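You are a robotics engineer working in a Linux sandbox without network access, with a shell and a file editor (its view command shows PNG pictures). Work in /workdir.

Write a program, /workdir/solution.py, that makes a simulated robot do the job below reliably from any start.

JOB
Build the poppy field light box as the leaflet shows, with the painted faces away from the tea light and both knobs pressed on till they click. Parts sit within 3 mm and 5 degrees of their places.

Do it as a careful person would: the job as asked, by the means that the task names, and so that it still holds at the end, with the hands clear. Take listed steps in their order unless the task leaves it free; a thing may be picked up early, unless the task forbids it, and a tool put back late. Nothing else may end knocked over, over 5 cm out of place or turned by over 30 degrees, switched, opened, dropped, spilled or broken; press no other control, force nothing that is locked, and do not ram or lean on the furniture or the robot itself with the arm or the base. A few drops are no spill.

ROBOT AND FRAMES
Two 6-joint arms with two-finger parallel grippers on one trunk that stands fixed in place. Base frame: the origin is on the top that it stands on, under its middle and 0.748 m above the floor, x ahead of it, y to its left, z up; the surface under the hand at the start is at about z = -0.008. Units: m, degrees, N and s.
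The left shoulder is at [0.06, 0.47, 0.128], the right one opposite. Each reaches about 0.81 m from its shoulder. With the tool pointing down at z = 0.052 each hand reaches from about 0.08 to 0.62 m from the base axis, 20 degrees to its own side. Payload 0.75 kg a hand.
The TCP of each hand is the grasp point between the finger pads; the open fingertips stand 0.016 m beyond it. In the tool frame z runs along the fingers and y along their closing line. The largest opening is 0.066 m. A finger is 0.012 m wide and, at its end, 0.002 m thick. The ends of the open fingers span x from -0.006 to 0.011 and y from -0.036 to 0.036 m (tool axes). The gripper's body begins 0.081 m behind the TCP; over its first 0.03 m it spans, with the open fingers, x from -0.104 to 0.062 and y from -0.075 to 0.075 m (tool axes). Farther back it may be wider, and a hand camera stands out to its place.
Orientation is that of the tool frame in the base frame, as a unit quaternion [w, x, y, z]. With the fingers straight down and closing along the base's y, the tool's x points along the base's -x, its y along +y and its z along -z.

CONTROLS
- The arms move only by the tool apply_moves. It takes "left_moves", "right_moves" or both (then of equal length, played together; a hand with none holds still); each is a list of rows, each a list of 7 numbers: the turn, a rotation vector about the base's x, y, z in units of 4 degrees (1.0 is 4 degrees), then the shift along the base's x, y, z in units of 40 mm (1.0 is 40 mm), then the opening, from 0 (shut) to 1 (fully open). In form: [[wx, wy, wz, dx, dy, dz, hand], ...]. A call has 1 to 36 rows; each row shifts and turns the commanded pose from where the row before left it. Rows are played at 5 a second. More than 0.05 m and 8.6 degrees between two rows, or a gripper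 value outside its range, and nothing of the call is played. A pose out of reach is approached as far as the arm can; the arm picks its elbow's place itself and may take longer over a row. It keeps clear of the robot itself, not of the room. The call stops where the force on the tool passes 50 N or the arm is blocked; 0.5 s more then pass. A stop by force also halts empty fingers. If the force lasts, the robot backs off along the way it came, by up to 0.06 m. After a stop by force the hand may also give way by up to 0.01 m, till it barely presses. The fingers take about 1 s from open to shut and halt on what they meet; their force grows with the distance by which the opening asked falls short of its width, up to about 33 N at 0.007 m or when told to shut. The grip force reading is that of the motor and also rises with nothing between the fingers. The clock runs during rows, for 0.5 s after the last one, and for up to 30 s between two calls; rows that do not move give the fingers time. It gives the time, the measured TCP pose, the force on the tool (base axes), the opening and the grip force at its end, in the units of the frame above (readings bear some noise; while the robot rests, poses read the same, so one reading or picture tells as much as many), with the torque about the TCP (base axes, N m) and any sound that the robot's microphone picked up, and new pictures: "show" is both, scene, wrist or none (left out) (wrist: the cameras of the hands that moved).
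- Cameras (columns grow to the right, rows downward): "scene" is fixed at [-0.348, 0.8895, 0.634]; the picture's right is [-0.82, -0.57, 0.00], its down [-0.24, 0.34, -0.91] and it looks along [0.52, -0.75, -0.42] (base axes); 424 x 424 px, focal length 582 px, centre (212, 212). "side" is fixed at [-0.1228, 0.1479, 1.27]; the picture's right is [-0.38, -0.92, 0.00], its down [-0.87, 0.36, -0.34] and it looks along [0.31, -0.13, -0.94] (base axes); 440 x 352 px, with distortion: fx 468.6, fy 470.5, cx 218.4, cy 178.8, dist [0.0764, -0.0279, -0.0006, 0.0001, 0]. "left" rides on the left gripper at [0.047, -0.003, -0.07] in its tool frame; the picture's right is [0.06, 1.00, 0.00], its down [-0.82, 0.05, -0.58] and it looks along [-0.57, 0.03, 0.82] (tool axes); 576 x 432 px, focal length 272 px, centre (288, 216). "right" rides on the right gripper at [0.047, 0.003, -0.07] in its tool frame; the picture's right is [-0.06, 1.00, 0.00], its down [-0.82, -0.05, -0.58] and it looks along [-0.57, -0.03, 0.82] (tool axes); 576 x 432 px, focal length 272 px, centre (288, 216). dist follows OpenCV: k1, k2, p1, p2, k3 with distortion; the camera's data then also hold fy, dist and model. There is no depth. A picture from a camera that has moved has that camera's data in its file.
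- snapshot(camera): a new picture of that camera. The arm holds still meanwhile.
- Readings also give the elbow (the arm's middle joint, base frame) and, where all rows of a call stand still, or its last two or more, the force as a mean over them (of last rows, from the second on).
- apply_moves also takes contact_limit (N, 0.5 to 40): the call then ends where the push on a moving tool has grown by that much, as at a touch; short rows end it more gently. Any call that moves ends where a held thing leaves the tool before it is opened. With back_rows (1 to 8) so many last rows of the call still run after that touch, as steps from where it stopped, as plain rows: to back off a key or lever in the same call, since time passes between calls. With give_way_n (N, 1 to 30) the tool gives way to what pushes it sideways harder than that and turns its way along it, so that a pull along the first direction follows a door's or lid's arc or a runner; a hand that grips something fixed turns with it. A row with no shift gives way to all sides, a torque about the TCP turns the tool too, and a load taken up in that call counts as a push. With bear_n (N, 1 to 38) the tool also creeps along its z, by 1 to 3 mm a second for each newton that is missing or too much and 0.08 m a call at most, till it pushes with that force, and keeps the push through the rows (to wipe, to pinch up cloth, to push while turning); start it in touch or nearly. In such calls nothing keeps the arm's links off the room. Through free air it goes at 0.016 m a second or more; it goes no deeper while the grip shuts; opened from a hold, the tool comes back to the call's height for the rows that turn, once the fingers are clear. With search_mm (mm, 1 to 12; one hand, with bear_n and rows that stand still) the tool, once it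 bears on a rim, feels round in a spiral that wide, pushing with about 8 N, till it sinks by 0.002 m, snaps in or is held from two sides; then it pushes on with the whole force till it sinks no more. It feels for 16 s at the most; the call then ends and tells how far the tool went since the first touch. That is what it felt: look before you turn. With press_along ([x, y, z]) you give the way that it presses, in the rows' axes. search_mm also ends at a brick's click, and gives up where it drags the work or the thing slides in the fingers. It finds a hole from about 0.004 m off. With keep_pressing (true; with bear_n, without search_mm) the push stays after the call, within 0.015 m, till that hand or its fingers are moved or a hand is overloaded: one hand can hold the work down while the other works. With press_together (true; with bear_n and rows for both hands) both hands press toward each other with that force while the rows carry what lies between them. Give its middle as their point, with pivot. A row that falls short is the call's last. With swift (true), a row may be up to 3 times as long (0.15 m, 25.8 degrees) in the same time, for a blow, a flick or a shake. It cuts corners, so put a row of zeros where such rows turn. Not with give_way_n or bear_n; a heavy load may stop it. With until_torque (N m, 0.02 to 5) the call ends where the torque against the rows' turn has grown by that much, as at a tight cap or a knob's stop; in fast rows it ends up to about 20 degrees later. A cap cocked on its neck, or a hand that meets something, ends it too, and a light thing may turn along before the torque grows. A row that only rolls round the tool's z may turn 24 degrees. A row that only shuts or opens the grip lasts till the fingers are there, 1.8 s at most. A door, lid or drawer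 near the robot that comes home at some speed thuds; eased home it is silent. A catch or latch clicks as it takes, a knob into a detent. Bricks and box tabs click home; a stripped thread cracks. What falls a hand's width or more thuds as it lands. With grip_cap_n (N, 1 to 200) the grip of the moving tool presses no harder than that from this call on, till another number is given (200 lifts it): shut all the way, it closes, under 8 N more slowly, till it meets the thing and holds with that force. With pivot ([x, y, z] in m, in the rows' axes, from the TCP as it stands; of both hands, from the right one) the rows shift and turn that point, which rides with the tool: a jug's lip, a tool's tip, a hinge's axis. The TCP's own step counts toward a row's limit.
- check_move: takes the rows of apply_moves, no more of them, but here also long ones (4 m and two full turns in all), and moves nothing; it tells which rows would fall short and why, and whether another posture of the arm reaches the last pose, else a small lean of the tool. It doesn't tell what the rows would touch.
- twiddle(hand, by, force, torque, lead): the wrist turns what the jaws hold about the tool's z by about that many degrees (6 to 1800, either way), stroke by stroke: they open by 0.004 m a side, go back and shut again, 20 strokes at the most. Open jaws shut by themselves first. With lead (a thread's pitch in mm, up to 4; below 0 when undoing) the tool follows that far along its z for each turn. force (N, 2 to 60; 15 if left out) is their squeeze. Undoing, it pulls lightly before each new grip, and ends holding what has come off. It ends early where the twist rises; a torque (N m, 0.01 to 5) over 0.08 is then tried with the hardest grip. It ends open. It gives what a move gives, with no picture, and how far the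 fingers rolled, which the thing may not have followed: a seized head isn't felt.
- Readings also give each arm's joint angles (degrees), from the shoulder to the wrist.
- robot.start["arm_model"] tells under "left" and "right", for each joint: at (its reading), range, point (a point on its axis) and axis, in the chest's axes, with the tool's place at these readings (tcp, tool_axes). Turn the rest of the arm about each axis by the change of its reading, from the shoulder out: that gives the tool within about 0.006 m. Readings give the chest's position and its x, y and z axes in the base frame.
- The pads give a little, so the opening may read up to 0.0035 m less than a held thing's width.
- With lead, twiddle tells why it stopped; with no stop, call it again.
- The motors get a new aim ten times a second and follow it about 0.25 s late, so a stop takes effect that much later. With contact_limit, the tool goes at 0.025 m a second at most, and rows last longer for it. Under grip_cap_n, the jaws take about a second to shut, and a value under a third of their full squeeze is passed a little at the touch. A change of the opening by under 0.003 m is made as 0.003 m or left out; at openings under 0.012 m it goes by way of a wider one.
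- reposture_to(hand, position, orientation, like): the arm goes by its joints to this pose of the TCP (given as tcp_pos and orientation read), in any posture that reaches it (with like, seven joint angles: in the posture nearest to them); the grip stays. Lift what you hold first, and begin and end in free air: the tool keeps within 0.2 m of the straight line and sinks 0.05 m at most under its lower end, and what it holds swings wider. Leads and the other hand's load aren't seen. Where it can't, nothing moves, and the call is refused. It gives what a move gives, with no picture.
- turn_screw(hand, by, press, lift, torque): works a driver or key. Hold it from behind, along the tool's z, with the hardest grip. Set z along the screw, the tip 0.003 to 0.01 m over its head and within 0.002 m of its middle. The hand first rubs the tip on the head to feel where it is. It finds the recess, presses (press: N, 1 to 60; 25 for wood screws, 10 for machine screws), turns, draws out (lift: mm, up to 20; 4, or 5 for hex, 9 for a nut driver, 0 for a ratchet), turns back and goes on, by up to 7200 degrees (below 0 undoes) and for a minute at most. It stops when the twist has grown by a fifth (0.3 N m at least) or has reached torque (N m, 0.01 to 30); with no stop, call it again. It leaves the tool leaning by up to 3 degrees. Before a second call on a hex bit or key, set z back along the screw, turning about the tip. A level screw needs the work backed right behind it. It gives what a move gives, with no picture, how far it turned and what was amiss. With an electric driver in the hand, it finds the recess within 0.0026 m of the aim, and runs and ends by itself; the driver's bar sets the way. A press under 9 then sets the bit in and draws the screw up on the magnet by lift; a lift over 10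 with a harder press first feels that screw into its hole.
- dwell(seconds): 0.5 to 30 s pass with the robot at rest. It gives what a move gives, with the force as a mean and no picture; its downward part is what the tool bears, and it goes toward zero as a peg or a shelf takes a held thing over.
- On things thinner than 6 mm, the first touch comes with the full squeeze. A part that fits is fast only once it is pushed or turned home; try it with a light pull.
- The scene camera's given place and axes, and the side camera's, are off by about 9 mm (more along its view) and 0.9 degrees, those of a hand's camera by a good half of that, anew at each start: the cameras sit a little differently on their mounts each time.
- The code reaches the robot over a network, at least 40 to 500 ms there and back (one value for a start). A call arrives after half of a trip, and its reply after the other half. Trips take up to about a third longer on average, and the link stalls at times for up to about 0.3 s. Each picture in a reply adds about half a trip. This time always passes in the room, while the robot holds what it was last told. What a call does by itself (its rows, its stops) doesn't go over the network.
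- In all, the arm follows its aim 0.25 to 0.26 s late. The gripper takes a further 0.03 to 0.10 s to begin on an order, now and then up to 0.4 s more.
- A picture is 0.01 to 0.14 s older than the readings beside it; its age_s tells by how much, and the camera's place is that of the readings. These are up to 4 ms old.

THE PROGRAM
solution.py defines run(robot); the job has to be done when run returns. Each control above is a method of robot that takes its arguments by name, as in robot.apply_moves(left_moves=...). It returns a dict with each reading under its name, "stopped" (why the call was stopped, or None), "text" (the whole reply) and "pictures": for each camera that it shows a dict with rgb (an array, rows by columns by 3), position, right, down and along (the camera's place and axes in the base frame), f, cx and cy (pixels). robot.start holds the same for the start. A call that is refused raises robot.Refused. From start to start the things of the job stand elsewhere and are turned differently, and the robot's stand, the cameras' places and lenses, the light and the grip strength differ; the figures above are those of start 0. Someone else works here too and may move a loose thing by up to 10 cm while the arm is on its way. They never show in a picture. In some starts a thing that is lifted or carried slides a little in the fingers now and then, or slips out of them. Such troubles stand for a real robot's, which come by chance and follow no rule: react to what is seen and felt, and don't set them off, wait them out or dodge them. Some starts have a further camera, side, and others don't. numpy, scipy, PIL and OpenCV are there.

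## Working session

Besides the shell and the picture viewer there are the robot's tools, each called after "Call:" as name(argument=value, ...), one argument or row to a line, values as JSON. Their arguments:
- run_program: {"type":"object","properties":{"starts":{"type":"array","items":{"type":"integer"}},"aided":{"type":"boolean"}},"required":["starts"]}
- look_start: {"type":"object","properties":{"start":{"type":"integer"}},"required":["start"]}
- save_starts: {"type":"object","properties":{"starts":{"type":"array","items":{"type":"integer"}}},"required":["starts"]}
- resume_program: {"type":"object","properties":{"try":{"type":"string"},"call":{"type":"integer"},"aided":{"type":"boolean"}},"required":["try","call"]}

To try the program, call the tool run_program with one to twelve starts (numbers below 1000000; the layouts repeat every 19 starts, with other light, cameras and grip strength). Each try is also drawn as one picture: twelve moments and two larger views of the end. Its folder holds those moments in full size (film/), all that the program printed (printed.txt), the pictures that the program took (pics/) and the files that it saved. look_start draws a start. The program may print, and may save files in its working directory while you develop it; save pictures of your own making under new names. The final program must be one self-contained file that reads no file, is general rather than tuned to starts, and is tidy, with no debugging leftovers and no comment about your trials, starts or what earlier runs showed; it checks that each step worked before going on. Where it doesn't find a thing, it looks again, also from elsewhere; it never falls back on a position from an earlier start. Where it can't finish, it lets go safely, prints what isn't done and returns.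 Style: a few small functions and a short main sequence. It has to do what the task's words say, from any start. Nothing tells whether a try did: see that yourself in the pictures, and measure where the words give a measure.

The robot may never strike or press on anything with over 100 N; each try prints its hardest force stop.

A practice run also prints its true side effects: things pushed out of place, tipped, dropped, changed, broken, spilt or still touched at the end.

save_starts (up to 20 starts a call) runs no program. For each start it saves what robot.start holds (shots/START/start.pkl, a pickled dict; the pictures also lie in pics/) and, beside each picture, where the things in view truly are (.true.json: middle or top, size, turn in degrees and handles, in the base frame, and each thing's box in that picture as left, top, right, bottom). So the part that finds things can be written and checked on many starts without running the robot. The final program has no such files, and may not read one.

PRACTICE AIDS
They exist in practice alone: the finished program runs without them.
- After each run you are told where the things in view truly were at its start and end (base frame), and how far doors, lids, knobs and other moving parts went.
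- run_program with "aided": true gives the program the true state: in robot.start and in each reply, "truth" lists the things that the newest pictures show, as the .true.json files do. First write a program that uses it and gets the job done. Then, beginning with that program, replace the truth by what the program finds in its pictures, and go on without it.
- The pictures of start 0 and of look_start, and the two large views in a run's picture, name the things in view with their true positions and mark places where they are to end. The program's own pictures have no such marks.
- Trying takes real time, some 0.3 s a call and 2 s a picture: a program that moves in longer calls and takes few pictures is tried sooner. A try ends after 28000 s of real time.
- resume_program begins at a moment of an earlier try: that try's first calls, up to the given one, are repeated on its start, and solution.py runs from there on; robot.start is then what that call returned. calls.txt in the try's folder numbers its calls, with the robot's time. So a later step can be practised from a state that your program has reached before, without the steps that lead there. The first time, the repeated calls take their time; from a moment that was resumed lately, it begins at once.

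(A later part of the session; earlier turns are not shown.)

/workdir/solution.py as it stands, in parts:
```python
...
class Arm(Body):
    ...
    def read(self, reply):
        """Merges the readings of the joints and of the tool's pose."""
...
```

View /workdir/runs/065_start942908/film.png

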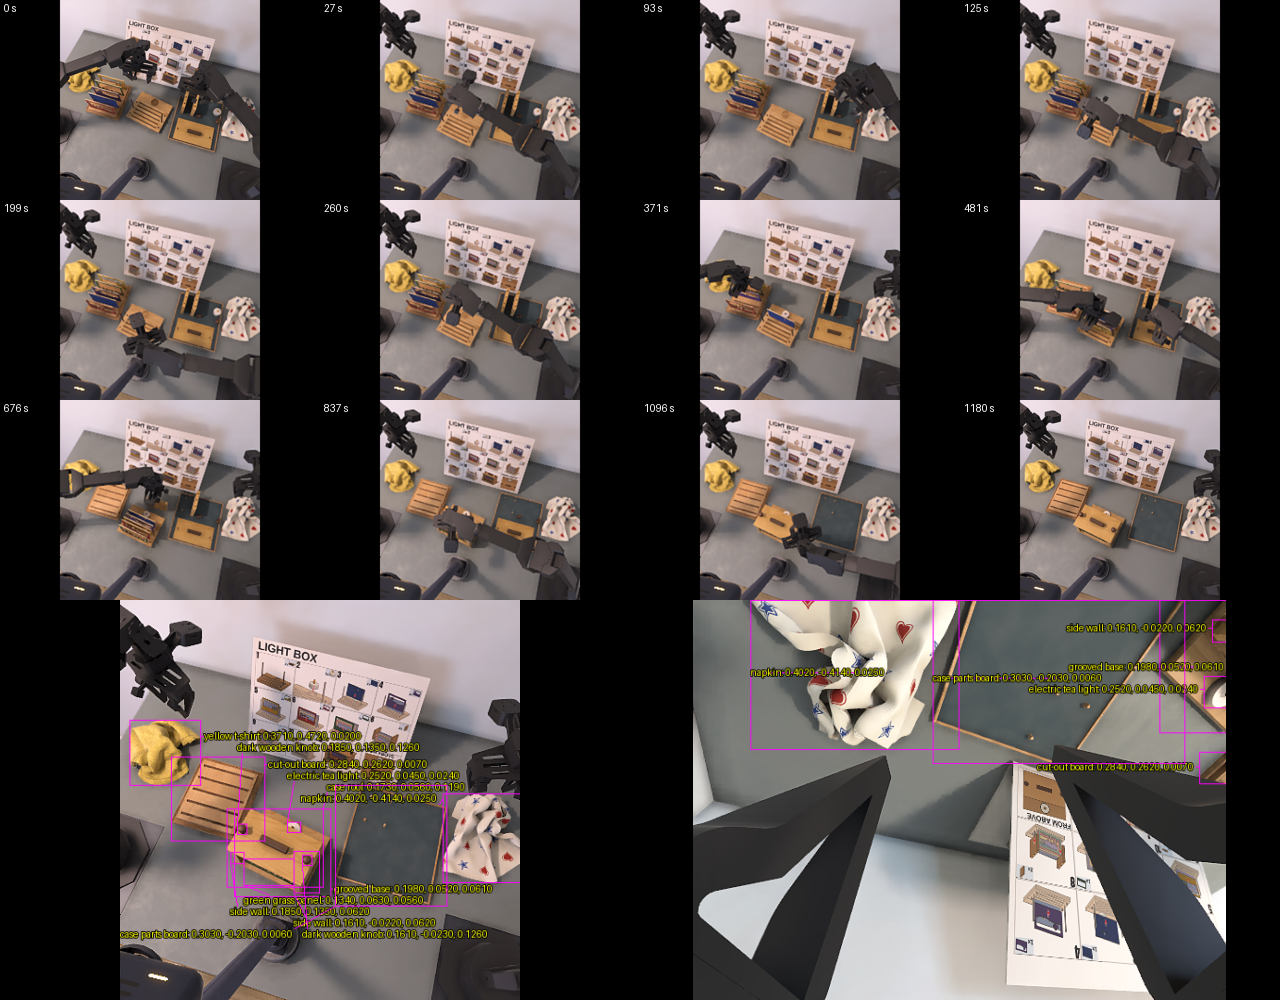

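View /workdir/runs/065_start161728/film.png

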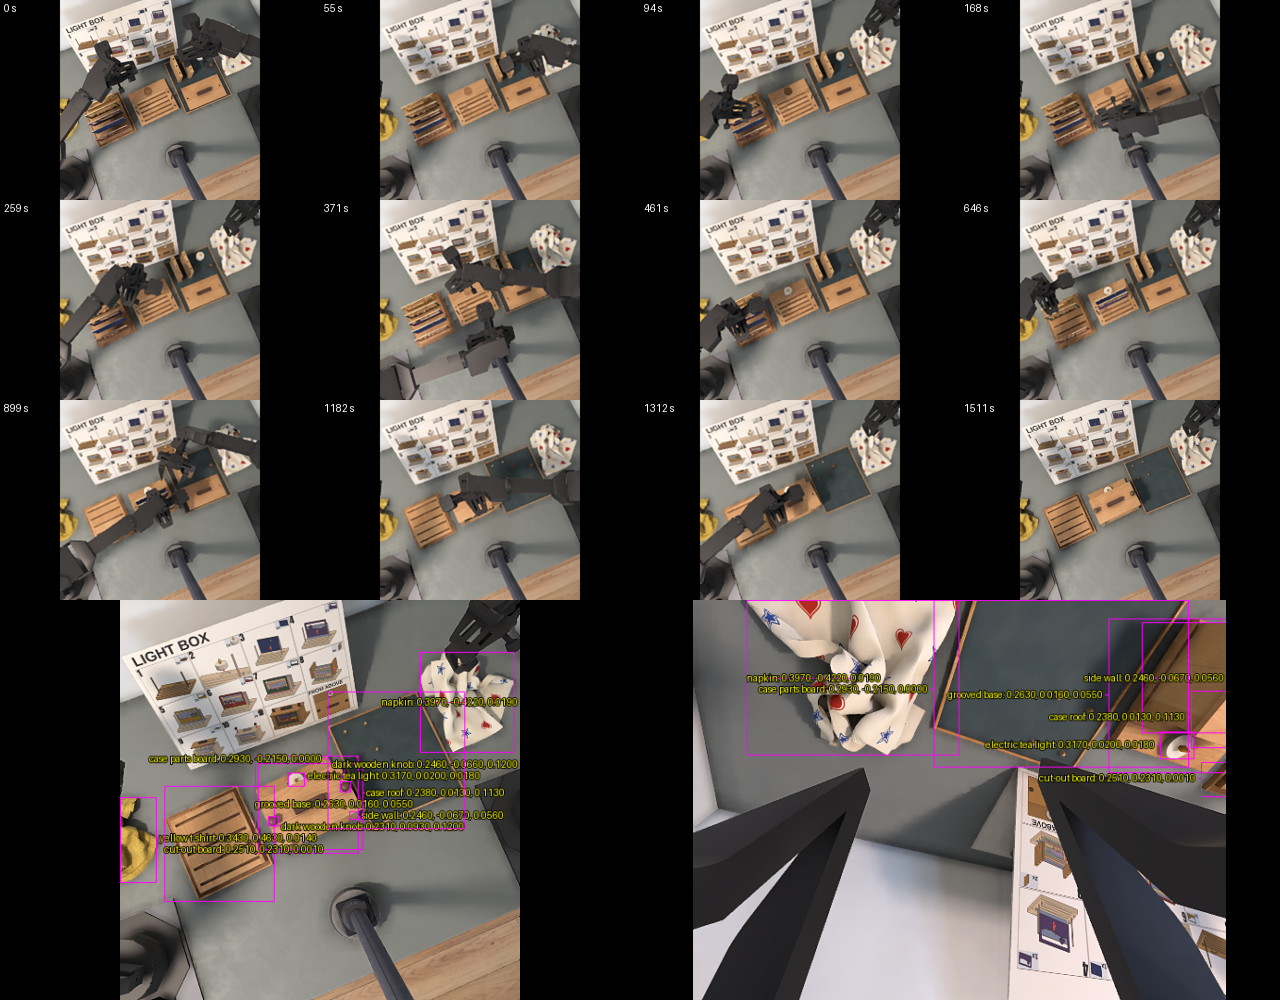

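View /workdir/runs/065_start904052/film.png

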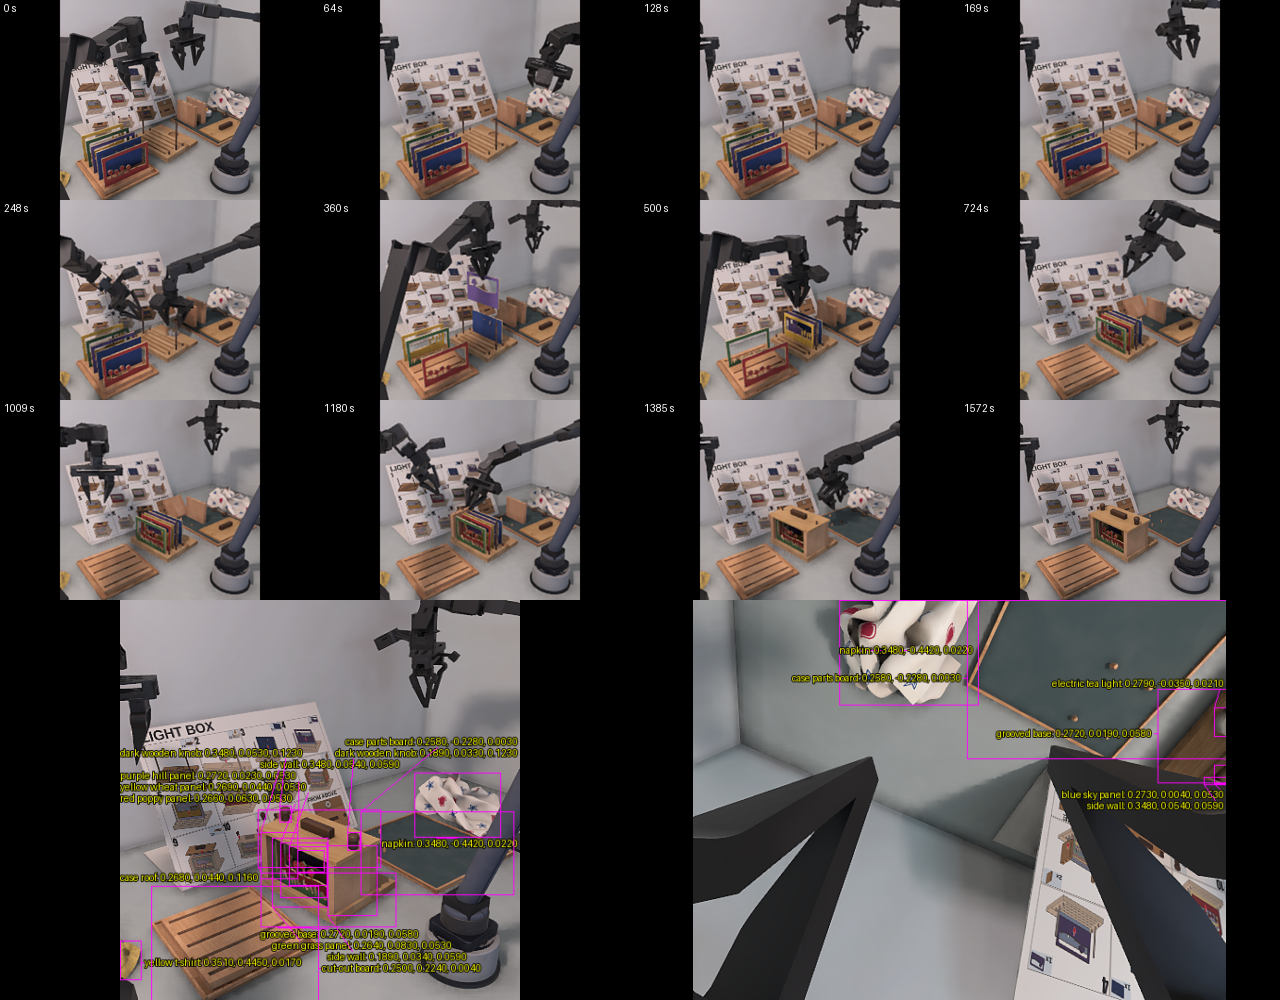

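```bash
cd /workdir && cat dev/seq.py; for s in 161728 904052; do ls runs/065_start$s/pics | grep -c png; done; cat runs/065_start*/printed.txt | sort | uniq -c
```

```text
"""seq.py RUN FROM TO [cols] [w]: montage of a run's pictures numbered FROM..TO"""
import sys,glob
from PIL import Image,ImageDraw
d,a,b=sys.argv[1],int(sys.argv[2]),int(sys.argv[3]); cols=int((sys.argv+[5])[4]); w=int((sys.argv+[5,300][len(sys.argv)-4:])[5])
fs=[f for f in sorted(glob.glob(f'/workdir/runs/{d}/pics/*.png')) if a<=int(f.split('/')[-1].split('_')[0])<=b]
h=w*3//4; W=Image.new('RGB',(cols*w,-(-len(fs)//cols)*h))
for i,f in enumerate(fs):
    im=Image.open(f).rotate(180).resize((w,h),Image.LANCZOS); ImageDraw.Draw(im).text((2,2),f.split('/')[-1],fill='red'); W.paste(im,(i%cols*w,i//cols*h))
W.save('/workdir/dev/m.png')
143
156
     12 The light box is built.
```

```bash
cd /workdir && cmp solution.py dev/final_v12.py && python3 -c "import ast;ast.parse(open('solution.py').read());print('ok')"
```

```text
ok
```

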